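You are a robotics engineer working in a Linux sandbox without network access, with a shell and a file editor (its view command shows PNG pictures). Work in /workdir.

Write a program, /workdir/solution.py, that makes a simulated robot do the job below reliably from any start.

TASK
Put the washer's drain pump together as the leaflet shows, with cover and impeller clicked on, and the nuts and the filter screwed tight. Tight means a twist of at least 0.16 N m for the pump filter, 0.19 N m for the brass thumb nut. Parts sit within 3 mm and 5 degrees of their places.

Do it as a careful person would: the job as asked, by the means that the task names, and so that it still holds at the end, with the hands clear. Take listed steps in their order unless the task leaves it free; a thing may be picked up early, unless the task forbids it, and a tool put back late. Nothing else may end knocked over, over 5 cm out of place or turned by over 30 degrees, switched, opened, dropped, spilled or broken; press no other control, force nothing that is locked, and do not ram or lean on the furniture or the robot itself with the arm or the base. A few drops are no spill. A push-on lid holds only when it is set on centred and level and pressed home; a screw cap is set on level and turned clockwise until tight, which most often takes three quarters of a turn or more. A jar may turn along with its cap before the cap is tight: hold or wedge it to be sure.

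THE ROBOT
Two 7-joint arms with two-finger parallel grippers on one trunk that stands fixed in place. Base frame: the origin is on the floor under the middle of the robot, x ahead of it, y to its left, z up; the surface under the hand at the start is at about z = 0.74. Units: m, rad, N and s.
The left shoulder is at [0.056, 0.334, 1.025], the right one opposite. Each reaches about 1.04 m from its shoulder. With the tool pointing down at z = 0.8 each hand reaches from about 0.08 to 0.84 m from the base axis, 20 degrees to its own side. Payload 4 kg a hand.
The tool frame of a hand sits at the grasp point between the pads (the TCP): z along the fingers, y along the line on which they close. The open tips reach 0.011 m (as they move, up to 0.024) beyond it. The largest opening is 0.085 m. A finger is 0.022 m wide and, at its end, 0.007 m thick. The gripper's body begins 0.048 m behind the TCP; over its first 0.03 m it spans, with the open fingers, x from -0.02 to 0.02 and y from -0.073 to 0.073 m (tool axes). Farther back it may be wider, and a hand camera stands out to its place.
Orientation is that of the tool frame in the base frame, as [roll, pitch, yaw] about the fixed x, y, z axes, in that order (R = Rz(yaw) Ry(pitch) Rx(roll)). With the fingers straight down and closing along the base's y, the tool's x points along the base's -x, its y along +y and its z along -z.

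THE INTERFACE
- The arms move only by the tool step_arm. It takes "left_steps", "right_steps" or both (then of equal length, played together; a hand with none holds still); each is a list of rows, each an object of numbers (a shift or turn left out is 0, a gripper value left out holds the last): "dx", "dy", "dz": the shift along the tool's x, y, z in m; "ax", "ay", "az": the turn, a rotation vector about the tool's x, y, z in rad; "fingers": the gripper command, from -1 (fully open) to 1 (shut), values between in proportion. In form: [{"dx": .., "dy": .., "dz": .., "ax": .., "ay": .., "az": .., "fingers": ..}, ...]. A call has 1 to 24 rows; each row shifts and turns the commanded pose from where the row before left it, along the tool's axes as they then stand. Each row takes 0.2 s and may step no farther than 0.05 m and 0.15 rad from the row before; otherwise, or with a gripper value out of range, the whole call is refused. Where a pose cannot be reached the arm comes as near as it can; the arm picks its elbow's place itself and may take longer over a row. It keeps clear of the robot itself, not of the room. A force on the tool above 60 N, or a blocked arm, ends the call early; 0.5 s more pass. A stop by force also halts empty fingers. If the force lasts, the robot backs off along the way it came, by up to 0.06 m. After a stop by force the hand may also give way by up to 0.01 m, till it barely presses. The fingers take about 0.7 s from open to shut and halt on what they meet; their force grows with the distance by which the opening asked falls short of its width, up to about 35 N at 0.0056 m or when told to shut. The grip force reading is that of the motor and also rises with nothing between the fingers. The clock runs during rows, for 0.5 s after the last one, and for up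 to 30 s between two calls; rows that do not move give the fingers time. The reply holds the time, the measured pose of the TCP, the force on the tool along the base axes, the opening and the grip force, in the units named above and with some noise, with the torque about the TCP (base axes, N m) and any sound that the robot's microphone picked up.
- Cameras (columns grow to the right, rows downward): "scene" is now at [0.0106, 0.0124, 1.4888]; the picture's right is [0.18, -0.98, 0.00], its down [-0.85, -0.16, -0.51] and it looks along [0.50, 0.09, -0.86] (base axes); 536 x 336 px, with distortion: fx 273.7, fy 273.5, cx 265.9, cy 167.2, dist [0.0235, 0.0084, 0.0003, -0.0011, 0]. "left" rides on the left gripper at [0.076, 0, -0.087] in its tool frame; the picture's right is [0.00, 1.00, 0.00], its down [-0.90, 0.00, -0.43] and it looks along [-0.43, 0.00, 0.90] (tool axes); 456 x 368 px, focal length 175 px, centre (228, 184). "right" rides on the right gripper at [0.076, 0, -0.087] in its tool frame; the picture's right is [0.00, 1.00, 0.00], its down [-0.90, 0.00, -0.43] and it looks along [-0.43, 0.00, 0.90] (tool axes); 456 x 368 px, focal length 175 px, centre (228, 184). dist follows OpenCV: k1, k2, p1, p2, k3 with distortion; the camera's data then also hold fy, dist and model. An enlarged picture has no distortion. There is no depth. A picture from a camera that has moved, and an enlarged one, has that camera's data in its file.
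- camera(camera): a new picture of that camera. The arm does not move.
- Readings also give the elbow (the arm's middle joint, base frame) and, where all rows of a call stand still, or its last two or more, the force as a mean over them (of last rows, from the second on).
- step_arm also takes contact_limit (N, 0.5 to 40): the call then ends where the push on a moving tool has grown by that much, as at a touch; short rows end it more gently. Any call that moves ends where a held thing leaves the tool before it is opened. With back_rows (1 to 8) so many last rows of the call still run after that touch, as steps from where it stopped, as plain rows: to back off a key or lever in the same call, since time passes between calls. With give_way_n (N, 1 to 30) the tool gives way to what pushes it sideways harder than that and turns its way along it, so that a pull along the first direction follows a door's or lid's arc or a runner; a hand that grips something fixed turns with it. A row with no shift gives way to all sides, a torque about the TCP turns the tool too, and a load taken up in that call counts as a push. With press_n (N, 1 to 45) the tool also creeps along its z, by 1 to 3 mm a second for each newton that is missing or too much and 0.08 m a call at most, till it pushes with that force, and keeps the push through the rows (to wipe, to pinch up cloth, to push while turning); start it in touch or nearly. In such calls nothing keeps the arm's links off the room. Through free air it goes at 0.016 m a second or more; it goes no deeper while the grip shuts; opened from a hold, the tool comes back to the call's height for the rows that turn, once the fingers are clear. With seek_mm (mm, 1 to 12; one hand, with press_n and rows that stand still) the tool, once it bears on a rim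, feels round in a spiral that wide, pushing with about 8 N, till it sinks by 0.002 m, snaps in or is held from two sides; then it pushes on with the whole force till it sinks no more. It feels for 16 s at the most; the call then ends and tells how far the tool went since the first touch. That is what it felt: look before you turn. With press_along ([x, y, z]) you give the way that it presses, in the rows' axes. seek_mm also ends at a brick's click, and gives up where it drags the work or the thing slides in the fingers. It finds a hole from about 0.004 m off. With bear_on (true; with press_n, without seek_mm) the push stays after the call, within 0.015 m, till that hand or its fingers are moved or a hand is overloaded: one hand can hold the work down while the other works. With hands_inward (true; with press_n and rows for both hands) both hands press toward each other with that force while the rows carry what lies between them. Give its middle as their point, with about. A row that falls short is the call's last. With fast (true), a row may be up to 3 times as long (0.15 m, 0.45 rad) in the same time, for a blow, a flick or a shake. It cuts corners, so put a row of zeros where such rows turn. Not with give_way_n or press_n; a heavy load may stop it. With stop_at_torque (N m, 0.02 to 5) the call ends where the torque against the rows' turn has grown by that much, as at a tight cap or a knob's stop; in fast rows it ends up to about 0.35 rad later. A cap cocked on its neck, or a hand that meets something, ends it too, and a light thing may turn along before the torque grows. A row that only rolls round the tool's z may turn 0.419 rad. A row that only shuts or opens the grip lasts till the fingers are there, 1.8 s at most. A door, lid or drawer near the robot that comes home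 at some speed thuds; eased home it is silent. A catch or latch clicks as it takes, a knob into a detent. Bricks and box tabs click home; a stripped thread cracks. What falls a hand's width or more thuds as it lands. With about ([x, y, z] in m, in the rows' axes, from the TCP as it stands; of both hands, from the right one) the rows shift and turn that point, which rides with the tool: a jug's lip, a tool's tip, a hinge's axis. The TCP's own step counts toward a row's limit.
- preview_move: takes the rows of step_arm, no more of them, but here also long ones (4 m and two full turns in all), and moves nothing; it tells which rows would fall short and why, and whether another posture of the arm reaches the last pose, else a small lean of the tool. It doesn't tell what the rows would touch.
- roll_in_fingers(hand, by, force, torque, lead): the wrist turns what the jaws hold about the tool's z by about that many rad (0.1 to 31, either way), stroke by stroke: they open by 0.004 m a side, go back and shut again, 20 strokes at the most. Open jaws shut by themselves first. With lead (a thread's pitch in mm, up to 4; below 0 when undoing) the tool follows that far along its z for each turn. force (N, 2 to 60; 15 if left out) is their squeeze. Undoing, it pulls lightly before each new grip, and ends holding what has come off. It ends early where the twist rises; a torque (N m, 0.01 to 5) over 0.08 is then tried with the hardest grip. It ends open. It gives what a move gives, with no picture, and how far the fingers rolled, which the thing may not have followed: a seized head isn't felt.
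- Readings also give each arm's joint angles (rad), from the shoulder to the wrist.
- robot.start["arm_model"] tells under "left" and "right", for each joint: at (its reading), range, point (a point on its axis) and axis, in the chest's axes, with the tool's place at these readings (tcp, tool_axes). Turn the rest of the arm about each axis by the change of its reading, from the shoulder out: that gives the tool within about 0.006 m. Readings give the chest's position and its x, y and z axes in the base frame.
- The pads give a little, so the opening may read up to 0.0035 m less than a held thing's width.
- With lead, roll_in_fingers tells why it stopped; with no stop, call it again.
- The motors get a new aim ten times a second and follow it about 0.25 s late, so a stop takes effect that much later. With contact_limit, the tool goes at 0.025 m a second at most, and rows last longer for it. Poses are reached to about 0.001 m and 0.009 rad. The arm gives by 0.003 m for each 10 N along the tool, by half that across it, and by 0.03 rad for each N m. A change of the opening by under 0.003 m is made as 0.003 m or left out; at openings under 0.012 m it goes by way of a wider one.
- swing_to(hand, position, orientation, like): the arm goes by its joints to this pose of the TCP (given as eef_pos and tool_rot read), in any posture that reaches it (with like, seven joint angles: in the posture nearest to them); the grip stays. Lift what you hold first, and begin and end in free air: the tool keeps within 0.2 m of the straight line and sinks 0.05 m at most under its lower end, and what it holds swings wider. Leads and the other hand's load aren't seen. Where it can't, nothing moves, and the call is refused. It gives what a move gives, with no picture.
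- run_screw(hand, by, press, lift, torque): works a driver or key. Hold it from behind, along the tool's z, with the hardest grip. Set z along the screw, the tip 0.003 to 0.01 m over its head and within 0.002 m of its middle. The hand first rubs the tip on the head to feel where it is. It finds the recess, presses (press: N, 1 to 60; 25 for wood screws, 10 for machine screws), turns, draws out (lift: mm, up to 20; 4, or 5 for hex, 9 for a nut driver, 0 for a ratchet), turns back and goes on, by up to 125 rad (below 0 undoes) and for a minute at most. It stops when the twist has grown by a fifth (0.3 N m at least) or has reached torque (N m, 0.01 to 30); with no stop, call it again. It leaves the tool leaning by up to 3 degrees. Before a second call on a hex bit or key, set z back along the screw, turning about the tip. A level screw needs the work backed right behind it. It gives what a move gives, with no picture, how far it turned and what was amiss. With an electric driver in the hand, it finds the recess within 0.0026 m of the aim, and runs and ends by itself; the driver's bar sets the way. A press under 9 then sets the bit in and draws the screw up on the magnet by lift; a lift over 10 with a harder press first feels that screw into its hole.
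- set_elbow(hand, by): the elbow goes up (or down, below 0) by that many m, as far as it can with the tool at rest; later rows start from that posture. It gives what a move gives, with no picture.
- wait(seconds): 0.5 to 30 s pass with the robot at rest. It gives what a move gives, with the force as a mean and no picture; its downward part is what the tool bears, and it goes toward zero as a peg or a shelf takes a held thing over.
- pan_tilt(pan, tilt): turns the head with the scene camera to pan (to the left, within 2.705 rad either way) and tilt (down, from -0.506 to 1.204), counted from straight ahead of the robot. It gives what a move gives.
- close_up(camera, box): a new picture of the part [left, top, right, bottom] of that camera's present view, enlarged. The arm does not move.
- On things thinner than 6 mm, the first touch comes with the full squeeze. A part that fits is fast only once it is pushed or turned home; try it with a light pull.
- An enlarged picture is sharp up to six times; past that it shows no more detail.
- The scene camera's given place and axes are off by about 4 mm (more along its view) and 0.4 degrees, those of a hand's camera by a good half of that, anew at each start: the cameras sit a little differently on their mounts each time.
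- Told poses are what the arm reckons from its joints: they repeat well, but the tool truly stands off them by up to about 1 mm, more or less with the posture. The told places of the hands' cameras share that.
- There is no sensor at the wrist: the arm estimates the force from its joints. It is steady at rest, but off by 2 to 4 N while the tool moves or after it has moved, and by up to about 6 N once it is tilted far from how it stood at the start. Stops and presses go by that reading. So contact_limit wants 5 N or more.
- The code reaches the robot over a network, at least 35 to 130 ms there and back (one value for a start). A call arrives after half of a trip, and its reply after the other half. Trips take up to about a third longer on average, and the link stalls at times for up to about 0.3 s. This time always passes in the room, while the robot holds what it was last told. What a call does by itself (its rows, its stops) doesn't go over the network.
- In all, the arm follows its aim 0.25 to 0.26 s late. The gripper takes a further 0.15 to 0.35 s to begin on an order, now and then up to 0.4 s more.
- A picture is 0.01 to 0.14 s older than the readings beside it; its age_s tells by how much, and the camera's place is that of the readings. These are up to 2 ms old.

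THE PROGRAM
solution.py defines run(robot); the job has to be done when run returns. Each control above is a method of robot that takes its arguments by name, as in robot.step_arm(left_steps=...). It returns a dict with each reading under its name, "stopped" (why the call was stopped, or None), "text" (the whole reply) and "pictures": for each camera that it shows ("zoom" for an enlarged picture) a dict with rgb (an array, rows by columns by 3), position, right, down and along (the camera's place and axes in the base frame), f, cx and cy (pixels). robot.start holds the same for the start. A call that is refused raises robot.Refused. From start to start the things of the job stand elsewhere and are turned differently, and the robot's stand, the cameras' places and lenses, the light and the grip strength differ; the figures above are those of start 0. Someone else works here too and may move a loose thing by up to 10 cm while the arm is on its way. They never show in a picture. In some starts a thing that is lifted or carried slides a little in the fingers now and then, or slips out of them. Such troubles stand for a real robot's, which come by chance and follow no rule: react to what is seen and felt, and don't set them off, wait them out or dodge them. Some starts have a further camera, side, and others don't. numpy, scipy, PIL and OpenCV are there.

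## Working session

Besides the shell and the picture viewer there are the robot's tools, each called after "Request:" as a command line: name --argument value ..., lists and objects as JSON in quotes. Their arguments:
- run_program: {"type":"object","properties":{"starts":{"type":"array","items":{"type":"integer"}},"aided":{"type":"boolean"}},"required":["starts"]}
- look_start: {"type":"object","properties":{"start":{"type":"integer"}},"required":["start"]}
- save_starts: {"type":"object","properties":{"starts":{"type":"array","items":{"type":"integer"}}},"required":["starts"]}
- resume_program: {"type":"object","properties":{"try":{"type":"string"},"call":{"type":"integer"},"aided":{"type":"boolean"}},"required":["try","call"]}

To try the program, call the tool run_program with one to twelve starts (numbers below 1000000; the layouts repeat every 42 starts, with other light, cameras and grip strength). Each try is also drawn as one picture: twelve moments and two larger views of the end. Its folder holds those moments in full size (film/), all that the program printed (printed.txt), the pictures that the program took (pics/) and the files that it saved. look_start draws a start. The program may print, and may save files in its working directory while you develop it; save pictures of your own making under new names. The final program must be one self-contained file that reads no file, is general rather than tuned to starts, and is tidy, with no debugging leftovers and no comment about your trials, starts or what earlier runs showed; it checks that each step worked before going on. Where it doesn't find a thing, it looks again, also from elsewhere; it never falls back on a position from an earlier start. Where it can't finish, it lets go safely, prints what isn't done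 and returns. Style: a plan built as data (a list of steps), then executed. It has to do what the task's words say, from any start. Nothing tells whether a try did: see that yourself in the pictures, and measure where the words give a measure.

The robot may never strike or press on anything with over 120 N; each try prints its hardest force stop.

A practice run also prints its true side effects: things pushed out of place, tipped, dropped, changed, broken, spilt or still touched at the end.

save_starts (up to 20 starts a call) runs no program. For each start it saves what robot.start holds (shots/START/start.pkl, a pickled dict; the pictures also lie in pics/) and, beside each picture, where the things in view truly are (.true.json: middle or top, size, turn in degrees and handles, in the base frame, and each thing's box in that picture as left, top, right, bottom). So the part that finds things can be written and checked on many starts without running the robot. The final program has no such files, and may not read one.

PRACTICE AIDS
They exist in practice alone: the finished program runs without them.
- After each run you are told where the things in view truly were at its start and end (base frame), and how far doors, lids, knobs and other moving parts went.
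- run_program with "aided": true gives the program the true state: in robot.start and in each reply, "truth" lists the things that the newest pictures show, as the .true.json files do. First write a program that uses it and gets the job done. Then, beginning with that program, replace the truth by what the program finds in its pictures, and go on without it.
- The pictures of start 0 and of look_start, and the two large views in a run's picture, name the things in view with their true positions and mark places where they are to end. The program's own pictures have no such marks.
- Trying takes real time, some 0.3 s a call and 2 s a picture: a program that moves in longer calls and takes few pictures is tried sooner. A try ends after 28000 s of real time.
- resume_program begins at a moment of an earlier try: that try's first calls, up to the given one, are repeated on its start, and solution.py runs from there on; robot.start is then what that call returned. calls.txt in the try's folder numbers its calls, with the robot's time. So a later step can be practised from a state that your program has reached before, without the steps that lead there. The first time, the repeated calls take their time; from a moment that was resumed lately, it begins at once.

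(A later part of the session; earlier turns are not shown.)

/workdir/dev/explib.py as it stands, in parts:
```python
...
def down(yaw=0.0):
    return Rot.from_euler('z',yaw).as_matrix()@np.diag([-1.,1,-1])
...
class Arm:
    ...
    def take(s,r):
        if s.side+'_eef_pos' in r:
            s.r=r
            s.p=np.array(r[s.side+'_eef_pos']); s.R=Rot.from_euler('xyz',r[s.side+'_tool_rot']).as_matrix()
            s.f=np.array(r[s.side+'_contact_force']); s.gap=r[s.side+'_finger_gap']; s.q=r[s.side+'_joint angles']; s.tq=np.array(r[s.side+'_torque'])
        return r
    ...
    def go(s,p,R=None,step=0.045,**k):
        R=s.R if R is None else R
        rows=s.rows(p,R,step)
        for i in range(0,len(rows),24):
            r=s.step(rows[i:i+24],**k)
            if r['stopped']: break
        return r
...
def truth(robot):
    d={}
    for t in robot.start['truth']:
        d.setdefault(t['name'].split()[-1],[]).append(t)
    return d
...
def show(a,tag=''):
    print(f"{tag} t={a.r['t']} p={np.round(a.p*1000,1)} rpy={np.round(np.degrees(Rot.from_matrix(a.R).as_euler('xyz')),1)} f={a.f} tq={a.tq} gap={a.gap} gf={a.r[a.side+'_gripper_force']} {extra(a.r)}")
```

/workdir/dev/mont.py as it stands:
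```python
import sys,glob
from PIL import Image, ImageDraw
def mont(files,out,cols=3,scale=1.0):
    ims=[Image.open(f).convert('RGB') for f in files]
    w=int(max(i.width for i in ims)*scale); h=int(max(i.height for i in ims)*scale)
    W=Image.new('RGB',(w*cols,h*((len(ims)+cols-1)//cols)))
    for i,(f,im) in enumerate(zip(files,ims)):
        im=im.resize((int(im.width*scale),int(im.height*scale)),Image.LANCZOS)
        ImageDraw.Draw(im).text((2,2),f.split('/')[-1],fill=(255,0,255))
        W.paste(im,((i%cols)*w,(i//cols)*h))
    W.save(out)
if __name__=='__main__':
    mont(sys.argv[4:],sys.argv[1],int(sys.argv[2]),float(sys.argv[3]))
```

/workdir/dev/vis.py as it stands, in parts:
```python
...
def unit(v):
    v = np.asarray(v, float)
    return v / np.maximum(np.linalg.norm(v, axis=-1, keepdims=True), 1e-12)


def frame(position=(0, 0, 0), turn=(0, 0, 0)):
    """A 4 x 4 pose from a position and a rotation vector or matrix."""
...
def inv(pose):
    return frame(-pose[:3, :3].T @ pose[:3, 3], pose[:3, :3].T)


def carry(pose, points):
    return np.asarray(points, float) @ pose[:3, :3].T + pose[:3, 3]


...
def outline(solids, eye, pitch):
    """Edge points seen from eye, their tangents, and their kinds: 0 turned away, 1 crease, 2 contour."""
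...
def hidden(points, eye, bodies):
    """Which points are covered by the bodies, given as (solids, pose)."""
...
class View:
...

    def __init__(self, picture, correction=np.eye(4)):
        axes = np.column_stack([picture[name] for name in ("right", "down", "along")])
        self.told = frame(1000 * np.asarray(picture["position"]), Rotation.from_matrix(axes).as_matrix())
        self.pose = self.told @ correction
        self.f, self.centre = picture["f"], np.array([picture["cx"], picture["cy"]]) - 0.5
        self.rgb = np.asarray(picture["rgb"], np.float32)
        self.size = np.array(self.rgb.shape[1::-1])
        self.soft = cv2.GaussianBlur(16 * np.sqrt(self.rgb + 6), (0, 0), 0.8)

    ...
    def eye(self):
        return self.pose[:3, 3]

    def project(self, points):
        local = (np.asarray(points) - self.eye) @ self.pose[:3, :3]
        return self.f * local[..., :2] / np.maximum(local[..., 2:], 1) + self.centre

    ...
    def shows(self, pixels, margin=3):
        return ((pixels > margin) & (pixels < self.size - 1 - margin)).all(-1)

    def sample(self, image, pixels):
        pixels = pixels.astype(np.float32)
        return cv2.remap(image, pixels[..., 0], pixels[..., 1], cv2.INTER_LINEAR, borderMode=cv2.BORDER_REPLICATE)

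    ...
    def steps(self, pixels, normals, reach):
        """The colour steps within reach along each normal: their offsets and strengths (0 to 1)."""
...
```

Request:
run_program --starts '[0]' --aided true

```text
start 0: the program ran to its end; ended at 57 s after 60 calls; force stops 0; side effects: none; picture: runs/007_start0/film.png
truly, at the start (base frame, m): magnet rotor middle [0.456, 0.262, 0.767], turned -42.0 degrees; shaft guide middle [0.395, 0.022, 0.748], turned 156.0 degrees; seal ring middle [0.727, 0.061, 0.744], turned 28.0 degrees; pump housing middle [0.661, -0.126, 0.776], turned -109.0 degrees; coil cover middle [0.415, -0.09, 0.751], turned -98.0 degrees; impeller middle [0.526, 0.276, 0.748], turned -65.0 degrees; pump filter middle [0.34, -0.18, 0.766], turned -39.0 degrees; brass thumb nut middle [0.537, 0.154, 0.747], turned -53.0 degrees; brass thumb nut middle [0.445, 0.081, 0.747], turned -172.0 degrees
truly, at the end (base frame, m): magnet rotor middle [0.456, 0.262, 0.767], turned -42.0 degrees; shaft guide middle [0.395, 0.022, 0.748], turned 156.0 degrees; seal ring middle [0.727, 0.061, 0.744], turned 28.0 degrees; pump housing middle [0.661, -0.126, 0.776], turned -109.0 degrees; coil cover middle [0.415, -0.09, 0.751], turned -98.0 degrees; impeller middle [0.526, 0.276, 0.748], turned -65.0 degrees; pump filter middle [0.34, -0.18, 0.766], turned -39.0 degrees; brass thumb nut middle [0.537, 0.154, 0.747], turned -53.0 degrees; brass thumb nut middle [0.445, 0.081, 0.747], turned -172.0 degrees; drain pump leaflet middle [0.894, -0.051, 0.873], turned -92.0 degrees
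03 -0.003  0.   ] (array([0.1, 0.2, 0.2]), np.float64(0.47)) [0.166, 0.885, -0.721, 1.082, 0.546, 1.351, 0.773]
B [0.006 0.006 0.006] (array([-0.3,  0.3, -1. ]), np.float64(0.48)) [0.166, 0.885, -0.719, 1.082, 0.545, 1.349, 0.773]
B [0.006 0.006 0.006] (array([0.1, 0.4, 0.2]), np.float64(0.41)) [0.166, 0.883, -0.717, 1.082, 0.543, 1.349, 0.775]
C (array([-0.1,  0.4, -1.2]), np.float64(0.35)) [0.166, 0.885, -0.716, 1.084, 0.545, 1.347, 0.775]
C (array([-0.1,  0.3, -1.2]), np.float64(0.41)) [0.166, 0.885, -0.716, 1.084, 0.545, 1.347, 0.775]
C (array([-0.2,  0.1, -2.3]), np.float64(0.35)) [0.166, 0.885, -0.716, 1.086, 0.545, 1.344, 0.773]
C (array([-0.3,  0.3, -3.3]), np.float64(0.35)) [0.166, 0.887, -0.716, 1.089, 0.545, 1.342, 0.773]
C (array([-0.3,  0.2, -3.3]), np.float64(0.41)) [0.166, 0.887, -0.716, 1.089, 0.545, 1.342, 0.773]
C (array([-0.3,  0.2, -4.5]), np.float64(0.35)) [0.166, 0.887, -0.716, 1.091, 0.545, 1.339, 0.773]
C (array([-0.2,  0.1, -5.2]), np.float64(0.35)) [0.166, 0.888, -0.714, 1.093, 0.546, 1.337, 0.771]
C (array([-0.3,  0. , -5.3]), np.float64(0.41)) [0.166, 0.888, -0.714, 1.093, 0.546, 1.337, 0.771]
C (array([-0.3,  0.1, -6.4]), np.float64(0.35)) [0.166, 0.888, -0.714, 1.094, 0.546, 1.333, 0.771]
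C (array([-0.3,  0.1, -7.6]), np.float64(0.35)) [0.166, 0.89, -0.714, 1.096, 0.546, 1.332, 0.77]
C (array([-0.3,  0.1, -7.7]), np.float64(0.41)) [0.166, 0.89, -0.714, 1.096, 0.546, 1.332, 0.77]
C (array([-0.3,  0.2, -8.6]), np.float64(0.41)) [0.166, 0.89, -0.712, 1.098, 0.546, 1.328, 0.77]
C (array([ 0.6,  0.4, -9.7]), np.float64(0.35)) [0.166, 0.894, -0.712, 1.096, 0.548, 1.328, 0.771]
C (array([ 0.6,  0.4, -9.6]), np.float64(0.41)) [0.166, 0.892, -0.712, 1.096, 0.548, 1.328, 0.771]
D (array([-0.5, -0.4, -6.6]), np.float64(0.35)) [0.166, 0.899, -0.709, 1.107, 0.55, 1.312, 0.766]
D (array([ -0.8,  -0.5, -13. ]), np.float64(0.36)) [0.166, 0.904, -0.705, 1.117, 0.553, 1.299, 0.763]
D (array([ -0.5,  -0.6, -19.2]), np.float64(0.36)) [0.166, 0.909, -0.702, 1.126, 0.557, 1.285, 0.761]
D (array([ -0.1,  -0.4, -24.5]), np.float64(0.35)) [0.157, 0.922, -0.721, 1.133, 0.578, 1.278, 0.747]
D (array([ -0.1,  -0.6, -30.6]), np.float64(0.35)) [0.157, 0.929, -0.717, 1.14, 0.581, 1.265, 0.744]
E (array([ -0.5,  -0.2, -24.5]), np.float64(0.41)) [ 0.6  0.5 -0.2]
E (array([ -0.5,  -0.3, -18.2]), np.float64(0.41)) [ 0.6  0.3 -0.4]
E (array([ -0.3,  -0.5, -12.4]), np.float64(0.5)) [ 0.6  1.1 -0.9]
E (array([-0.4, -0.2, -5.7]), np.float64(0.41)) [-0.6  1.  -0.1]
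```

```bash
cd /workdir; cat runs/007_start0/printed.txt | sed 's/array//g; s/np.float64//g'
```

```text
[0.199, 0.831, -0.728, 0.977, 0.513, 1.492, 0.782]
A [ 0.7 -0.2  1.2] [-0.2  1.1 -0.2] [-0.1 -0.3 -0.4] [-0.2 -0.3 -0.1] [-0.1 -0.3  0.1] [-0.  -0.2  0.1] [-0.  -0.2 -0. ]
A [-0.7  1.3 -1.2] [ 1.  -1.   0.3] [-0.1  0.8  0.7] [ 0.2  0.  -0.6] [-0.8 -0.6  0.8] [ 0.1 -0.4 -0.3] [-0.1  0.8 -0.3]
A [ 0.9 -0.5  0.2] [-0.8  0.8 -0.6] [ 0.8 -0.1  0. ] [-0.3 -0.7  0.4] [-1.1  0.5  0.2] [ 1.3 -0.1 -0.4] [-0.2 -0.4  0.6]
A [-0.1  0.1 -0.4] [ 0.1 -0.  -0.2] [-0.  -0.   0.3] [-0.2 -0.1  0.3] [ 0.4  0.7 -0.3] [-0.5 -0.7 -0.2] [-0.1 -0.   0.4]
B [0.003 0.003 0.   ] (([ 0.1,  0.3, -0.5]), (0.42)) [0.164, 0.887, -0.726, 1.082, 0.552, 1.351, 0.77]
B [ 0.003 -0.003  0.003] (([0.2, 0.3, 0. ]), (0.41)) [0.164, 0.887, -0.724, 1.082, 0.55, 1.351, 0.771]
B [-0.003  0.003  0.003] (([0.5, 0.1, 0. ]), (0.38)) [0.166, 0.887, -0.723, 1.079, 0.55, 1.353, 0.773]
B [0.    0.    0.003] (([0.5, 0.2, 0.2]), (0.38)) [0.166, 0.887, -0.723, 1.079, 0.548, 1.353, 0.773]
B [0.    0.    0.003] (([ 0.6,  0.1, -0.4]), (0.41)) [0.166, 0.887, -0.721, 1.08, 0.548, 1.351, 0.773]
B [-0.003 -0.003  0.   ] (([0.1, 0.2, 0.2]), (0.47)) [0.166, 0.885, -0.721, 1.082, 0.546, 1.351, 0.773]
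B [0.006 0.006 0.006] (([-0.3,  0.3, -1. ]), (0.48)) [0.166, 0.885, -0.719, 1.082, 0.545, 1.349, 0.773]
B [0.006 0.006 0.006] (([0.1, 0.4, 0.2]), (0.41)) [0.166, 0.883, -0.717, 1.082, 0.543, 1.349, 0.775]
C (([-0.1,  0.4, -1.2]), (0.35)) [0.166, 0.885, -0.716, 1.084, 0.545, 1.347, 0.775]
C (([-0.1,  0.3, -1.2]), (0.41)) [0.166, 0.885, -0.716, 1.084, 0.545, 1.347, 0.775]
C (([-0.2,  0.1, -2.3]), (0.35)) [0.166, 0.885, -0.716, 1.086, 0.545, 1.344, 0.773]
C (([-0.3,  0.3, -3.3]), (0.35)) [0.166, 0.887, -0.716, 1.089, 0.545, 1.342, 0.773]
C (([-0.3,  0.2, -3.3]), (0.41)) [0.166, 0.887, -0.716, 1.089, 0.545, 1.342, 0.773]
C (([-0.3,  0.2, -4.5]), (0.35)) [0.166, 0.887, -0.716, 1.091, 0.545, 1.339, 0.773]
C (([-0.2,  0.1, -5.2]), (0.35)) [0.166, 0.888, -0.714, 1.093, 0.546, 1.337, 0.771]
C (([-0.3,  0. , -5.3]), (0.41)) [0.166, 0.888, -0.714, 1.093, 0.546, 1.337, 0.771]
C (([-0.3,  0.1, -6.4]), (0.35)) [0.166, 0.888, -0.714, 1.094, 0.546, 1.333, 0.771]
C (([-0.3,  0.1, -7.6]), (0.35)) [0.166, 0.89, -0.714, 1.096, 0.546, 1.332, 0.77]
C (([-0.3,  0.1, -7.7]), (0.41)) [0.166, 0.89, -0.714, 1.096, 0.546, 1.332, 0.77]
C (([-0.3,  0.2, -8.6]), (0.41)) [0.166, 0.89, -0.712, 1.098, 0.546, 1.328, 0.77]
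C (([ 0.6,  0.4, -9.7]), (0.35)) [0.166, 0.894, -0.712, 1.096, 0.548, 1.328, 0.771]
C (([ 0.6,  0.4, -9.6]), (0.41)) [0.166, 0.892, -0.712, 1.096, 0.548, 1.328, 0.771]
D (([-0.5, -0.4, -6.6]), (0.35)) [0.166, 0.899, -0.709, 1.107, 0.55, 1.312, 0.766]
D (([ -0.8,  -0.5, -13. ]), (0.36)) [0.166, 0.904, -0.705, 1.117, 0.553, 1.299, 0.763]
D (([ -0.5,  -0.6, -19.2]), (0.36)) [0.166, 0.909, -0.702, 1.126, 0.557, 1.285, 0.761]
D (([ -0.1,  -0.4, -24.5]), (0.35)) [0.157, 0.922, -0.721, 1.133, 0.578, 1.278, 0.747]
D (([ -0.1,  -0.6, -30.6]), (0.35)) [0.157, 0.929, -0.717, 1.14, 0.581, 1.265, 0.744]
E (([ -0.5,  -0.2, -24.5]), (0.41)) [ 0.6  0.5 -0.2]
E (([ -0.5,  -0.3, -18.2]), (0.41)) [ 0.6  0.3 -0.4]
E (([ -0.3,  -0.5, -12.4]), (0.5)) [ 0.6  1.1 -0.9]
E (([-0.4, -0.2, -5.7]), (0.41)) [-0.6  1.  -0.1]
```

```bash
cd /workdir; cat >> dev/vis.py <<'EOF'

    def grain(self, blur):
        """How strongly, and in which direction, edges run at each pixel (doubled angle, two channels)."""
        gx, gy = (cv2.Sobel(self.soft, cv2.CV_32F, 1 - i, i, scale=0.125) for i in (0, 1))
        xx, xy, yy = (gx * gx).sum(2), (gx * gy).sum(2), (gy * gy).sum(2)
        field = np.dstack([xx - yy, 2 * xy]) / (xx + yy + 6.0 ** 2)[..., None]
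        return cv2.GaussianBlur(field, (0, 0), blur) * max(1.0, 0.7 * blur)

    def scale_at(self, point):
        """Pixels to the millimetre at a point."""
        return self.f / max((point - self.eye) @ self.pose[:3, 2], 1.0)


class Wire:
    """Straight edges, given by their ends, that cover nothing."""
    bevel, at = 0.0, np.eye(4)

    def __init__(self, *lines):
        self.lines = np.array(lines, float)

    def edges(self, eye, pitch):
        for start, end in self.lines:
            count = max(2, int(np.linalg.norm(end - start) / pitch + 0.31))
            yield start + (np.arange(count)[:, None] + 0.5) / count * (end - start), unit(end - start), Z, -Z

    def depth(self, start, way):
        return np.zeros(len(start))


def seen_edges(solids, pose, view, others, pitch):
    """The edge points that the view should show, their tangents and their weights."""
    points, tangents, kinds = outline(solids, carry(inv(pose), view.eye), pitch)
    points = carry(pose, points)
    keep = (kinds > 0) & view.shows(view.project(points))
    keep[keep] = ~hidden(points[keep], view.eye, [(solids, pose), *view.covers, *others])
    return points[keep], tangents[keep] @ pose[:3, :3].T, np.where(kinds[keep] == 2, 1.0, 0.3)


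def search(solids, poses, shifts, view, step, others=()):
    """Of all poses, each moved by all shifts, the one that lies best on the picture's edges."""
    field = view.grain(max(0.6, 0.6 * step * view.scale_at(poses[0][:3, 3])))
    best = (-np.inf, poses[0])
    for pose in poses:
        points, tangents, weights = seen_edges(solids, pose, view, others, max(1.5, step))
        if len(points) < 10:
            continue
        nx, ny = view.normals(points, tangents).T
        wanted = np.column_stack([nx * nx - ny * ny, 2 * nx * ny]) * weights[:, None] / weights.sum()
        scores = (view.sample(field, view.project(points + shifts[:, None])) * wanted).sum((1, 2))
        if scores.max() > best[0]:
            best = (scores.max(), frame(shifts[scores.argmax()]) @ pose)
    return best[1]


def fit(solids, pose, views, pivot, slack, others=(), reach=2.0):
    """Pull a model onto the edges of the views, starting within about reach of them.

    slack tells how far it may shift along and turn about the axes of pivot.
    Returns the pose and the share of the model's edges that the pictures show.
    """
    change, stiffness = np.zeros(6), np.diag(1 / np.square(slack))
    now, share = pose, 0.0
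    for width in reach * np.array([1, 0.7, 0.5, 0.35, 0.25, 0.15, 0.1, 0, 0]):
        normal, pull, met, total = stiffness.copy(), -stiffness @ change, 0.0, 1e-9
        for view in views:
            scale = view.scale_at(now[:3, 3])
            points, tangents, weights = seen_edges(solids, now, view, others, max(0.8, 4 / scale))
            if len(points) < 10:
                continue
            pixels, normals = view.project(points), view.normals(points, tangents)
            sigma = max(width * scale, 0.2 * scale, 0.8)
            offsets, strength = view.steps(pixels, normals, int(3 * sigma) + 1)
            belief = strength * np.exp(-0.5 * (offsets / sigma) ** 2)
            sure = belief.sum(1)
            error = (belief * offsets).sum(1) / np.maximum(sure, 1e-9)
            motions = [np.broadcast_to(axis, points.shape) for axis in pivot[:3, :3].T]
            motions += [np.cross(axis, points - pivot[:3, 3]) for axis in pivot[:3, :3].T]
            slopes = np.column_stack([((view.project(points + 1e-4 * motion) - pixels) * normals).sum(1) / 1e-4
                                      for motion in motions])
            trust = weights * sure / (sure + 0.15) * 12 / weights.sum() / max(0.12 * scale, 0.3) ** 2
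            normal += slopes.T @ (slopes * trust[:, None])
            pull += slopes.T @ (error * trust)
            met += (weights * np.minimum(2 * belief.max(1), 1)).sum()
            total += weights.sum()
        change += np.linalg.solve(normal, pull)
        now, share = pivot @ frame(change[:3], change[3:]) @ inv(pivot) @ pose, met / total
    return now, share
EOF
python3 - <<'EOF'
s=open('/workdir/dev/vis.py').read()
s=s.replace('''    def __init__(self, picture, correction=np.eye(4)):
''','''    def __init__(self, picture, correction=np.eye(4), covers=()):
        self.covers = covers
''')
open('/workdir/dev/vis.py','w').write(s)
EOF
cat > dev/e6.py <<'EOF'
def run(robot):
    L=Arm(robot,'left'); R=Arm(robot,'right'); out={'truth':robot.start.get('truth')}
    for A,s in((L,1),(R,-1)):
        try:
            t=A.r['t']
            A.take(robot.swing_to(hand=A.side,position=[0.40,0.3*s,1.0],orientation=list(Rot.from_matrix(down(np.pi)).as_euler('xyz')),like=[0,0.4,0,1.6,0,1.2,0])); print(A.side,A.q,A.r['t'],A.r['stopped'])
        except robot.Refused as e: print(A.side,'refused',e,A.q)
    for A,s in((L,1),(R,-1)):
        for k,x in enumerate((0.40,0.60)):
            A.go([x,0.22*s+0.03,0.96],down(np.pi)); A.take(robot.wait(seconds=0.5)); print(A.q)
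            boxes=[[0,0,260,210],[196,0,456,210]]+([[128,150,328,311]] if k==0 else [])
            for j,b in enumerate(boxes):
                r=robot.close_up(camera=A.side,box=b)
                out[A.side,k,j]=dict(pic=r['pictures']['zoom'],r={k:v for k,v in A.r.items() if k!='pictures'},truth=r.get('truth'))
        A.go([0.40,0.42*s,1.0],down(np.pi))
    pickle.dump(out,open('survey.pkl','wb'))
EOF
cat dev/explib.py dev/e6.py > solution.py
```

```text
(no output)
```

Request:
run_program --starts '[0,1,2,3,5,8,9,11,12,14,16,19]' --aided true

```text
start 0: the program ran to its end; ended at 31 s after 22 calls; force stops 0; side effects: none; picture: runs/008_start0/film.png
truly, at the start (base frame, m): magnet rotor middle [0.456, 0.262, 0.767], turned -42.0 degrees; shaft guide middle [0.395, 0.022, 0.748], turned 156.0 degrees; seal ring middle [0.727, 0.061, 0.744], turned 28.0 degrees; pump housing middle [0.661, -0.126, 0.776], turned -109.0 degrees; coil cover middle [0.415, -0.09, 0.751], turned -98.0 degrees; impeller middle [0.526, 0.276, 0.748], turned -65.0 degrees; pump filter middle [0.34, -0.18, 0.766], turned -39.0 degrees; brass thumb nut middle [0.537, 0.154, 0.747], turned -53.0 degrees; brass thumb nut middle [0.445, 0.081, 0.747], turned -172.0 degrees
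truly, at the end (base frame, m): magnet rotor middle [0.456, 0.262, 0.767], turned -42.0 degrees; shaft guide middle [0.395, 0.022, 0.748], turned 156.0 degrees; seal ring middle [0.727, 0.061, 0.744], turned 28.0 degrees; pump housing middle [0.661, -0.126, 0.776], turned -109.0 degrees; coil cover middle [0.415, -0.09, 0.751], turned -98.0 degrees; impeller middle [0.526, 0.276, 0.748], turned -65.0 degrees; pump filter middle [0.34, -0.18, 0.766], turned -39.0 degrees; brass thumb nut middle [0.537, 0.154, 0.747], turned -53.0 degrees; brass thumb nut middle [0.445, 0.081, 0.747], turned -172.0 degrees
left [-0.155, 0.147, -0.276, 1.862, 0.045, 1.138, -0.14] 7.8 None
right [-0.129, 0.143, -0.241, 1.866, 0.035, 1.138, -0.124] 16.0 None
[-0.037, 0.218, -0.318, 1.925, 0.082, 1.012, -0.319]
[0.03, 0.637, -0.211, 1.255, 0.129, 1.26, -0.234]
[0.126, 0.262, -0.326, 1.869, 0.099, 1.028, -0.492]
[0.124, 0.674, -0.246, 1.194, 0.161, 1.293, -0.363]

start 1: the program ran to its end; ended at 33 s after 22 calls; force stops 0; side effects: none; picture: runs/008_start1/film.png
truly, at the start (base frame, m): magnet rotor middle [0.403, 0.325, 0.767], turned -40.0 degrees; shaft guide middle [0.483, 0.268, 0.748], turned 151.0 degrees; seal ring middle [0.454, 0.184, 0.744], turned 112.0 degrees; pump housing middle [0.682, -0.103, 0.776], turned 91.0 degrees; coil cover middle [0.411, 0.088, 0.751], turned 120.0 degrees; impeller middle [0.628, 0.233, 0.748], turned -118.0 degrees; pump filter middle [0.457, -0.029, 0.766], turned 54.0 degrees; brass thumb nut middle [0.769, -0.24, 0.747], turned -149.0 degrees; brass thumb nut middle [0.484, 0.099, 0.747], turned 97.0 degrees
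truly, at the end (base frame, m): magnet rotor middle [0.403, 0.325, 0.767], turned -40.0 degrees; shaft guide middle [0.483, 0.268, 0.748], turned 151.0 degrees; seal ring middle [0.454, 0.184, 0.744], turned 112.0 degrees; pump housing middle [0.682, -0.103, 0.776], turned 91.0 degrees; coil cover middle [0.411, 0.088, 0.751], turned 120.0 degrees; impeller middle [0.628, 0.233, 0.748], turned -118.0 degrees; pump filter middle [0.457, -0.029, 0.766], turned 54.0 degrees; brass thumb nut middle [0.769, -0.24, 0.747], turned -149.0 degrees; brass thumb nut middle [0.484, 0.099, 0.747], turned 97.0 degrees
left [-0.084, 0.145, -0.19, 1.862, 0.028, 1.141, -0.117] 7.4 None
right [-0.105, 0.145, -0.216, 1.862, 0.035, 1.14, -0.126] 15.6 None
[0.028, 0.209, -0.237, 1.929, 0.058, 1.007, -0.291]
[0.031, 0.637, -0.206, 1.253, 0.127, 1.262, -0.237]
[0.14, 0.257, -0.304, 1.873, 0.089, 1.026, -0.48]
[0.136, 0.667, -0.227, 1.199, 0.147, 1.288, -0.354]

start 2: the program ran to its end; ended at 33 s after 22 calls; force stops 0; side effects: none; picture: runs/008_start2/film.png
truly, at the start (base frame, m): magnet rotor middle [0.615, 0.171, 0.767], turned 29.0 degrees; shaft guide middle [0.762, -0.011, 0.748], turned -157.0 degrees; seal ring middle [0.486, 0.102, 0.744], turned -139.0 degrees; pump housing middle [0.559, -0.31, 0.776], turned -109.0 degrees; coil cover middle [0.735, 0.207, 0.751], turned -115.0 degrees; impeller middle [0.775, 0.07, 0.748], turned 33.0 degrees; pump filter middle [0.51, -0.084, 0.766], turned 54.0 degrees; brass thumb nut middle [0.616, 0.123, 0.747], turned -5.0 degrees; brass thumb nut middle [0.73, -0.172, 0.747], turned -158.0 degrees
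truly, at the end (base frame, m): magnet rotor middle [0.615, 0.171, 0.767], turned 29.0 degrees; shaft guide middle [0.762, -0.011, 0.748], turned -157.0 degrees; seal ring middle [0.486, 0.102, 0.744], turned -139.0 degrees; pump housing middle [0.559, -0.31, 0.776], turned -109.0 degrees; coil cover middle [0.735, 0.207, 0.751], turned -115.0 degrees; impeller middle [0.775, 0.07, 0.748], turned 33.0 degrees; pump filter middle [0.51, -0.084, 0.766], turned 54.0 degrees; brass thumb nut middle [0.616, 0.123, 0.747], turned -5.0 degrees; brass thumb nut middle [0.73, -0.172, 0.747], turned -158.0 degrees
left [-0.093, 0.141, -0.199, 1.869, 0.03, 1.133, -0.119] 7.4 None
right [-0.103, 0.143, -0.215, 1.868, 0.035, 1.134, -0.122] 15.9 None
[0.024, 0.211, -0.246, 1.925, 0.061, 1.012, -0.298]
[0.03, 0.641, -0.216, 1.25, 0.136, 1.267, -0.248]
[0.14, 0.257, -0.304, 1.871, 0.091, 1.026, -0.48]
[0.134, 0.668, -0.225, 1.199, 0.145, 1.29, -0.358]

start 3: the program ran to its end; ended at 35 s after 22 calls; force stops 0; side effects: none; picture: runs/008_start3/film.png
truly, at the start (base frame, m): magnet rotor middle [0.425, -0.079, 0.767], turned -108.0 degrees; shaft guide middle [0.348, 0.176, 0.748], turned -26.0 degrees; seal ring middle [0.65, 0.253, 0.744], turned 101.0 degrees; pump housing middle [0.643, -0.211, 0.776], turned -83.0 degrees; coil cover middle [0.624, 0.365, 0.751], turned 136.0 degrees; impeller middle [0.713, 0.078, 0.748], turned -163.0 degrees; pump filter middle [0.453, -0.238, 0.766], turned -147.0 degrees; brass thumb nut middle [0.674, -0.01, 0.747], turned 115.0 degrees; brass thumb nut middle [0.434, 0.026, 0.747], turned -147.0 degrees
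truly, at the end (base frame, m): magnet rotor middle [0.425, -0.079, 0.767], turned -108.0 degrees; shaft guide middle [0.348, 0.176, 0.748], turned -26.0 degrees; seal ring middle [0.65, 0.253, 0.744], turned 101.0 degrees; pump housing middle [0.643, -0.211, 0.776], turned -83.0 degrees; coil cover middle [0.624, 0.365, 0.751], turned 136.0 degrees; impeller middle [0.713, 0.078, 0.748], turned -163.0 degrees; pump filter middle [0.453, -0.238, 0.766], turned -147.0 degrees; brass thumb nut middle [0.674, -0.01, 0.747], turned 115.0 degrees; brass thumb nut middle [0.434, 0.026, 0.747], turned -147.0 degrees
left [-0.08, 0.145, -0.188, 1.862, 0.028, 1.141, -0.112] 9.3 None
right [-0.096, 0.14, -0.204, 1.868, 0.03, 1.136, -0.113] 17.8 None
[0.03, 0.208, -0.232, 1.932, 0.056, 1.004, -0.291]
[0.038, 0.641, -0.201, 1.246, 0.133, 1.269, -0.244]
[0.152, 0.26, -0.291, 1.871, 0.086, 1.023, -0.485]
[0.138, 0.67, -0.218, 1.194, 0.14, 1.293, -0.346]

start 5: the program ran to its end; ended at 34 s after 22 calls; force stops 0; side effects: none; picture: runs/008_start5/film.png
truly, at the start (base frame, m): magnet rotor middle [0.478, 0.247, 0.767], turned -156.0 degrees; shaft guide middle [0.546, 0.17, 0.748], turned -32.0 degrees; seal ring middle [0.747, 0.082, 0.744], turned -158.0 degrees; pump housing middle [0.688, -0.18, 0.776], turned -84.0 degrees; coil cover middle [0.672, 0.315, 0.751], turned -99.0 degrees; impeller middle [0.591, 0.384, 0.748], turned 32.0 degrees; pump filter middle [0.459, -0.097, 0.766], turned -126.0 degrees; brass thumb nut middle [0.703, 0.196, 0.747], turned 114.0 degrees; brass thumb nut middle [0.476, 0.187, 0.747], turned -123.0 degrees
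truly, at the end (base frame, m): magnet rotor middle [0.478, 0.247, 0.767], turned -156.0 degrees; shaft guide middle [0.546, 0.17, 0.748], turned -32.0 degrees; seal ring middle [0.747, 0.082, 0.744], turned -158.0 degrees; pump housing middle [0.688, -0.18, 0.776], turned -84.0 degrees; coil cover middle [0.672, 0.315, 0.751], turned -99.0 degrees; impeller middle [0.591, 0.384, 0.748], turned 32.0 degrees; pump filter middle [0.459, -0.097, 0.766], turned -126.0 degrees; brass thumb nut middle [0.703, 0.196, 0.747], turned 114.0 degrees; brass thumb nut middle [0.476, 0.187, 0.747], turned -123.0 degrees
left [-0.059, 0.141, -0.166, 1.868, 0.026, 1.134, -0.113] 8.2 None
right [-0.063, 0.14, -0.164, 1.868, 0.023, 1.136, -0.11] 16.3 None
[0.005, 0.213, -0.267, 1.925, 0.068, 1.014, -0.302]
[0.037, 0.641, -0.201, 1.248, 0.127, 1.267, -0.237]
[0.131, 0.258, -0.316, 1.874, 0.091, 1.021, -0.485]
[0.134, 0.672, -0.234, 1.19, 0.155, 1.299, -0.361]

start 8: the program ran to its end; ended at 34 s after 22 calls; force stops 0; side effects: none; picture: runs/008_start8/film.png
truly, at the start (base frame, m): magnet rotor middle [0.56, 0.278, 0.767], turned 39.0 degrees; shaft guide middle [0.612, 0.253, 0.748], turned 59.0 degrees; seal ring middle [0.429, 0.038, 0.744], turned 109.0 degrees; pump housing middle [0.78, -0.176, 0.776], turned 72.0 degrees; coil cover middle [0.453, 0.19, 0.751], turned 74.0 degrees; impeller middle [0.569, 0.349, 0.748], turned 50.0 degrees; pump filter middle [0.431, -0.219, 0.766], turned 102.0 degrees; brass thumb nut middle [0.535, -0.134, 0.747], turned -177.0 degrees; brass thumb nut middle [0.443, -0.065, 0.747], turned 26.0 degrees
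truly, at the end (base frame, m): magnet rotor middle [0.56, 0.278, 0.767], turned 39.0 degrees; shaft guide middle [0.612, 0.253, 0.748], turned 59.0 degrees; seal ring middle [0.429, 0.038, 0.744], turned 109.0 degrees; pump housing middle [0.78, -0.176, 0.776], turned 72.0 degrees; coil cover middle [0.453, 0.19, 0.751], turned 74.0 degrees; impeller middle [0.569, 0.349, 0.748], turned 50.0 degrees; pump filter middle [0.431, -0.219, 0.766], turned 102.0 degrees; brass thumb nut middle [0.535, -0.134, 0.747], turned -177.0 degrees; brass thumb nut middle [0.443, -0.065, 0.747], turned 26.0 degrees
left [-0.082, 0.141, -0.188, 1.866, 0.028, 1.134, -0.113] 9.0 None
right [-0.066, 0.141, -0.171, 1.864, 0.026, 1.14, -0.113] 17.2 None
[0.03, 0.209, -0.234, 1.929, 0.056, 1.011, -0.293]
[0.03, 0.641, -0.209, 1.25, 0.129, 1.265, -0.241]
[0.134, 0.258, -0.309, 1.873, 0.089, 1.023, -0.48]
[0.133, 0.668, -0.232, 1.197, 0.147, 1.292, -0.358]

start 9: the program ran to its end; ended at 34 s after 22 calls; force stops 0; side effects: none; picture: runs/008_start9/film.png
truly, at the start (base frame, m): magnet rotor middle [0.533, -0.16, 0.767], turned 68.0 degrees; shaft guide middle [0.622, 0.271, 0.748], turned 65.0 degrees; seal ring middle [0.654, 0.175, 0.744], turned 114.0 degrees; pump housing middle [0.579, -0.311, 0.776], turned -116.0 degrees; coil cover middle [0.528, 0.271, 0.751], turned 157.0 degrees; impeller middle [0.716, 0.346, 0.748], turned 77.0 degrees; pump filter middle [0.418, 0.028, 0.766], turned 151.0 degrees; brass thumb nut middle [0.329, -0.053, 0.747], turned 22.0 degrees; brass thumb nut middle [0.546, 0.191, 0.747], turned 13.0 degrees; drain pump leaflet middle [0.875, 0.117, 0.873], turned -96.0 degrees
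truly, at the end (base frame, m): magnet rotor middle [0.533, -0.16, 0.767], turned 68.0 degrees; shaft guide middle [0.622, 0.271, 0.748], turned 65.0 degrees; seal ring middle [0.654, 0.175, 0.744], turned 114.0 degrees; pump housing middle [0.579, -0.311, 0.776], turned -116.0 degrees; coil cover middle [0.528, 0.271, 0.751], turned 157.0 degrees; impeller middle [0.716, 0.346, 0.748], turned 77.0 degrees; pump filter middle [0.418, 0.028, 0.766], turned 151.0 degrees; brass thumb nut middle [0.329, -0.053, 0.747], turned 22.0 degrees; brass thumb nut middle [0.546, 0.191, 0.747], turned 13.0 degrees
left [-0.072, 0.143, -0.176, 1.864, 0.026, 1.14, -0.115] 9.1 None
right [-0.08, 0.141, -0.192, 1.866, 0.033, 1.136, -0.12] 17.4 None
[0.04, 0.206, -0.222, 1.932, 0.054, 1.005, -0.288]
[0.037, 0.639, -0.201, 1.253, 0.127, 1.262, -0.237]
[0.155, 0.253, -0.281, 1.871, 0.077, 1.03, -0.471]
[0.126, 0.667, -0.239, 1.203, 0.154, 1.283, -0.354]

start 11: the program ran to its end; ended at 33 s after 22 calls; force stops 0; side effects: none; picture: runs/008_start11/film.png
truly, at the start (base frame, m): magnet rotor middle [0.712, -0.078, 0.767], turned -126.0 degrees; shaft guide middle [0.518, 0.282, 0.748], turned -9.0 degrees; seal ring middle [0.625, 0.383, 0.744], turned -92.0 degrees; pump housing middle [0.681, -0.321, 0.776], turned 38.0 degrees; coil cover middle [0.774, 0.306, 0.751], turned 79.0 degrees; impeller middle [0.667, 0.145, 0.748], turned 44.0 degrees; pump filter middle [0.489, -0.268, 0.766], turned -94.0 degrees; brass thumb nut middle [0.5, 0.155, 0.747], turned 79.0 degrees; brass thumb nut middle [0.497, -0.119, 0.747], turned -16.0 degrees
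truly, at the end (base frame, m): magnet rotor middle [0.712, -0.078, 0.767], turned -126.0 degrees; shaft guide middle [0.518, 0.282, 0.748], turned -9.0 degrees; seal ring middle [0.625, 0.383, 0.744], turned -92.0 degrees; pump housing middle [0.681, -0.321, 0.776], turned 38.0 degrees; coil cover middle [0.774, 0.306, 0.751], turned 79.0 degrees; impeller middle [0.667, 0.145, 0.748], turned 44.0 degrees; pump filter middle [0.489, -0.268, 0.766], turned -94.0 degrees; brass thumb nut middle [0.5, 0.155, 0.747], turned 79.0 degrees; brass thumb nut middle [0.497, -0.119, 0.747], turned -16.0 degrees
left [-0.049, 0.138, -0.154, 1.869, 0.024, 1.134, -0.113] 9.4 None
right [-0.075, 0.138, -0.182, 1.869, 0.028, 1.133, -0.117] 17.7 None
[0.0, 0.213, -0.272, 1.927, 0.068, 1.011, -0.302]
[0.035, 0.641, -0.204, 1.248, 0.129, 1.265, -0.237]
[0.168, 0.257, -0.274, 1.869, 0.079, 1.031, -0.471]
[0.127, 0.67, -0.239, 1.196, 0.155, 1.29, -0.358]

start 12: the program ran to its end; ended at 34 s after 22 calls; force stops 0; side effects: none; picture: runs/008_start12/film.png
truly, at the start (base frame, m): magnet rotor middle [0.591, 0.02, 0.767], turned 45.0 degrees; shaft guide middle [0.7, 0.379, 0.748], turned -160.0 degrees; seal ring middle [0.508, 0.326, 0.744], turned -26.0 degrees; pump housing middle [0.708, -0.044, 0.776], turned 78.0 degrees; coil cover middle [0.516, 0.186, 0.751], turned -93.0 degrees; impeller middle [0.582, 0.409, 0.748], turned -49.0 degrees; pump filter middle [0.565, -0.179, 0.766], turned -2.0 degrees; brass thumb nut middle [0.466, 0.083, 0.747], turned -20.0 degrees; brass thumb nut middle [0.531, -0.01, 0.747], turned 64.0 degrees
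truly, at the end (base frame, m): magnet rotor middle [0.591, 0.02, 0.767], turned 45.0 degrees; shaft guide middle [0.7, 0.379, 0.748], turned -160.0 degrees; seal ring middle [0.508, 0.326, 0.744], turned -26.0 degrees; pump housing middle [0.708, -0.044, 0.776], turned 78.0 degrees; coil cover middle [0.516, 0.186, 0.751], turned -93.0 degrees; impeller middle [0.582, 0.409, 0.748], turned -49.0 degrees; pump filter middle [0.565, -0.179, 0.766], turned -2.0 degrees; brass thumb nut middle [0.466, 0.083, 0.747], turned -20.0 degrees; brass thumb nut middle [0.531, -0.01, 0.747], turned 64.0 degrees
left [-0.117, 0.145, -0.232, 1.864, 0.038, 1.138, -0.127] 8.3 None
right [-0.087, 0.141, -0.195, 1.866, 0.03, 1.138, -0.113] 16.6 None
[-0.003, 0.215, -0.278, 1.925, 0.07, 1.012, -0.304]
[0.026, 0.637, -0.209, 1.257, 0.127, 1.258, -0.237]
[0.157, 0.258, -0.283, 1.868, 0.084, 1.03, -0.482]
[0.126, 0.67, -0.246, 1.201, 0.159, 1.288, -0.361]

start 14: the program ran to its end; ended at 32 s after 22 calls; force stops 0; side effects: none; picture: runs/008_start14/film.png
truly, at the start (base frame, m): magnet rotor middle [0.657, 0.266, 0.767], turned -68.0 degrees; shaft guide middle [0.749, 0.032, 0.748], turned -16.0 degrees; seal ring middle [0.745, 0.245, 0.744], turned 129.0 degrees; pump housing middle [0.666, -0.105, 0.776], turned 86.0 degrees; coil cover middle [0.541, 0.388, 0.751], turned 29.0 degrees; impeller middle [0.459, 0.158, 0.748], turned -20.0 degrees; pump filter middle [0.557, -0.006, 0.766], turned 4.0 degrees; brass thumb nut middle [0.421, 0.242, 0.747], turned 172.0 degrees; brass thumb nut middle [0.734, 0.142, 0.747], turned -147.0 degrees
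truly, at the end (base frame, m): magnet rotor middle [0.657, 0.266, 0.767], turned -68.0 degrees; shaft guide middle [0.749, 0.032, 0.748], turned -16.0 degrees; seal ring middle [0.745, 0.245, 0.744], turned 129.0 degrees; pump housing middle [0.666, -0.105, 0.776], turned 86.0 degrees; coil cover middle [0.541, 0.388, 0.751], turned 29.0 degrees; impeller middle [0.459, 0.158, 0.748], turned -20.0 degrees; pump filter middle [0.557, -0.006, 0.766], turned 4.0 degrees; brass thumb nut middle [0.421, 0.242, 0.747], turned 172.0 degrees; brass thumb nut middle [0.734, 0.142, 0.747], turned -147.0 degrees
left [-0.108, 0.14, -0.216, 1.868, 0.03, 1.134, -0.119] 7.6 None
right [-0.065, 0.141, -0.166, 1.868, 0.023, 1.138, -0.11] 15.0 None
[0.014, 0.215, -0.262, 1.925, 0.07, 1.012, -0.309]
[0.035, 0.639, -0.199, 1.253, 0.12, 1.262, -0.234]
[0.133, 0.257, -0.314, 1.873, 0.093, 1.025, -0.478]
[0.129, 0.67, -0.236, 1.199, 0.15, 1.29, -0.358]

start 16: the program ran to its end; ended at 30 s after 22 calls; force stops 0; side effects: none; picture: runs/008_start16/film.png
truly, at the start (base frame, m): magnet rotor middle [0.707, 0.172, 0.767], turned -168.0 degrees; shaft guide middle [0.535, 0.511, 0.748], turned 111.0 degrees; seal ring middle [0.389, 0.335, 0.744], turned 126.0 degrees; pump housing middle [0.522, -0.103, 0.776], turned 151.0 degrees; coil cover middle [0.68, 0.302, 0.751], turned 14.0 degrees; impeller middle [0.494, 0.367, 0.748], turned -138.0 degrees; pump filter middle [0.456, 0.061, 0.766], turned -52.0 degrees; brass thumb nut middle [0.663, 0.044, 0.747], turned 79.0 degrees; brass thumb nut middle [0.651, -0.008, 0.747], turned -107.0 degrees
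truly, at the end (base frame, m): magnet rotor middle [0.707, 0.172, 0.767], turned -168.0 degrees; shaft guide middle [0.535, 0.511, 0.748], turned 111.0 degrees; seal ring middle [0.389, 0.335, 0.744], turned 126.0 degrees; pump housing middle [0.522, -0.103, 0.776], turned 151.0 degrees; coil cover middle [0.68, 0.302, 0.751], turned 14.0 degrees; impeller middle [0.494, 0.367, 0.748], turned -138.0 degrees; pump filter middle [0.456, 0.061, 0.766], turned -52.0 degrees; brass thumb nut middle [0.663, 0.044, 0.747], turned 79.0 degrees; brass thumb nut middle [0.651, -0.008, 0.747], turned -107.0 degrees
left [-0.072, 0.14, -0.183, 1.868, 0.033, 1.134, -0.122] 7.7 None
right [-0.105, 0.143, -0.211, 1.864, 0.028, 1.136, -0.115] 15.1 None
[0.031, 0.211, -0.227, 1.925, 0.049, 1.012, -0.278]
[0.03, 0.635, -0.208, 1.255, 0.127, 1.26, -0.241]
[0.147, 0.257, -0.3, 1.876, 0.091, 1.023, -0.485]
[0.134, 0.67, -0.223, 1.197, 0.145, 1.29, -0.353]

start 19: the program ran to its end; ended at 33 s after 22 calls; force stops 0; side effects: none; picture: runs/008_start19/film.png
truly, at the start (base frame, m): magnet rotor middle [0.514, -0.213, 0.767], turned -22.0 degrees; shaft guide middle [0.689, 0.153, 0.748], turned 49.0 degrees; seal ring middle [0.401, 0.172, 0.744], turned -63.0 degrees; pump housing middle [0.612, -0.275, 0.776], turned 70.0 degrees; coil cover middle [0.342, 0.038, 0.751], turned -170.0 degrees; impeller middle [0.727, 0.07, 0.748], turned -42.0 degrees; pump filter middle [0.695, -0.07, 0.766], turned -38.0 degrees; brass thumb nut middle [0.428, -0.3, 0.747], turned -36.0 degrees; brass thumb nut middle [0.402, 0.005, 0.747], turned -141.0 degrees
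truly, at the end (base frame, m): magnet rotor middle [0.514, -0.213, 0.767], turned -22.0 degrees; shaft guide middle [0.689, 0.153, 0.748], turned 49.0 degrees; seal ring middle [0.401, 0.172, 0.744], turned -63.0 degrees; pump housing middle [0.612, -0.275, 0.776], turned 70.0 degrees; coil cover middle [0.342, 0.038, 0.751], turned -170.0 degrees; impeller middle [0.727, 0.07, 0.748], turned -42.0 degrees; pump filter middle [0.695, -0.07, 0.766], turned -38.0 degrees; brass thumb nut middle [0.428, -0.3, 0.747], turned -36.0 degrees; brass thumb nut middle [0.402, 0.005, 0.747], turned -141.0 degrees
left [-0.093, 0.143, -0.202, 1.864, 0.033, 1.138, -0.124] 8.3 None
right [-0.164, 0.152, -0.286, 1.859, 0.047, 1.143, -0.136] 16.4 None
[0.021, 0.213, -0.248, 1.927, 0.063, 1.009, -0.298]
[0.044, 0.637, -0.187, 1.251, 0.117, 1.264, -0.225]
[0.131, 0.257, -0.318, 1.874, 0.098, 1.021, -0.489]
[0.127, 0.668, -0.237, 1.203, 0.154, 1.286, -0.363]
```

```bash
cd /workdir
python3 dev/mont.py /tmp/m.png 5 0.7 runs/008_start{3,12}/pics/*zoom.png
```

```text
(no output)
```

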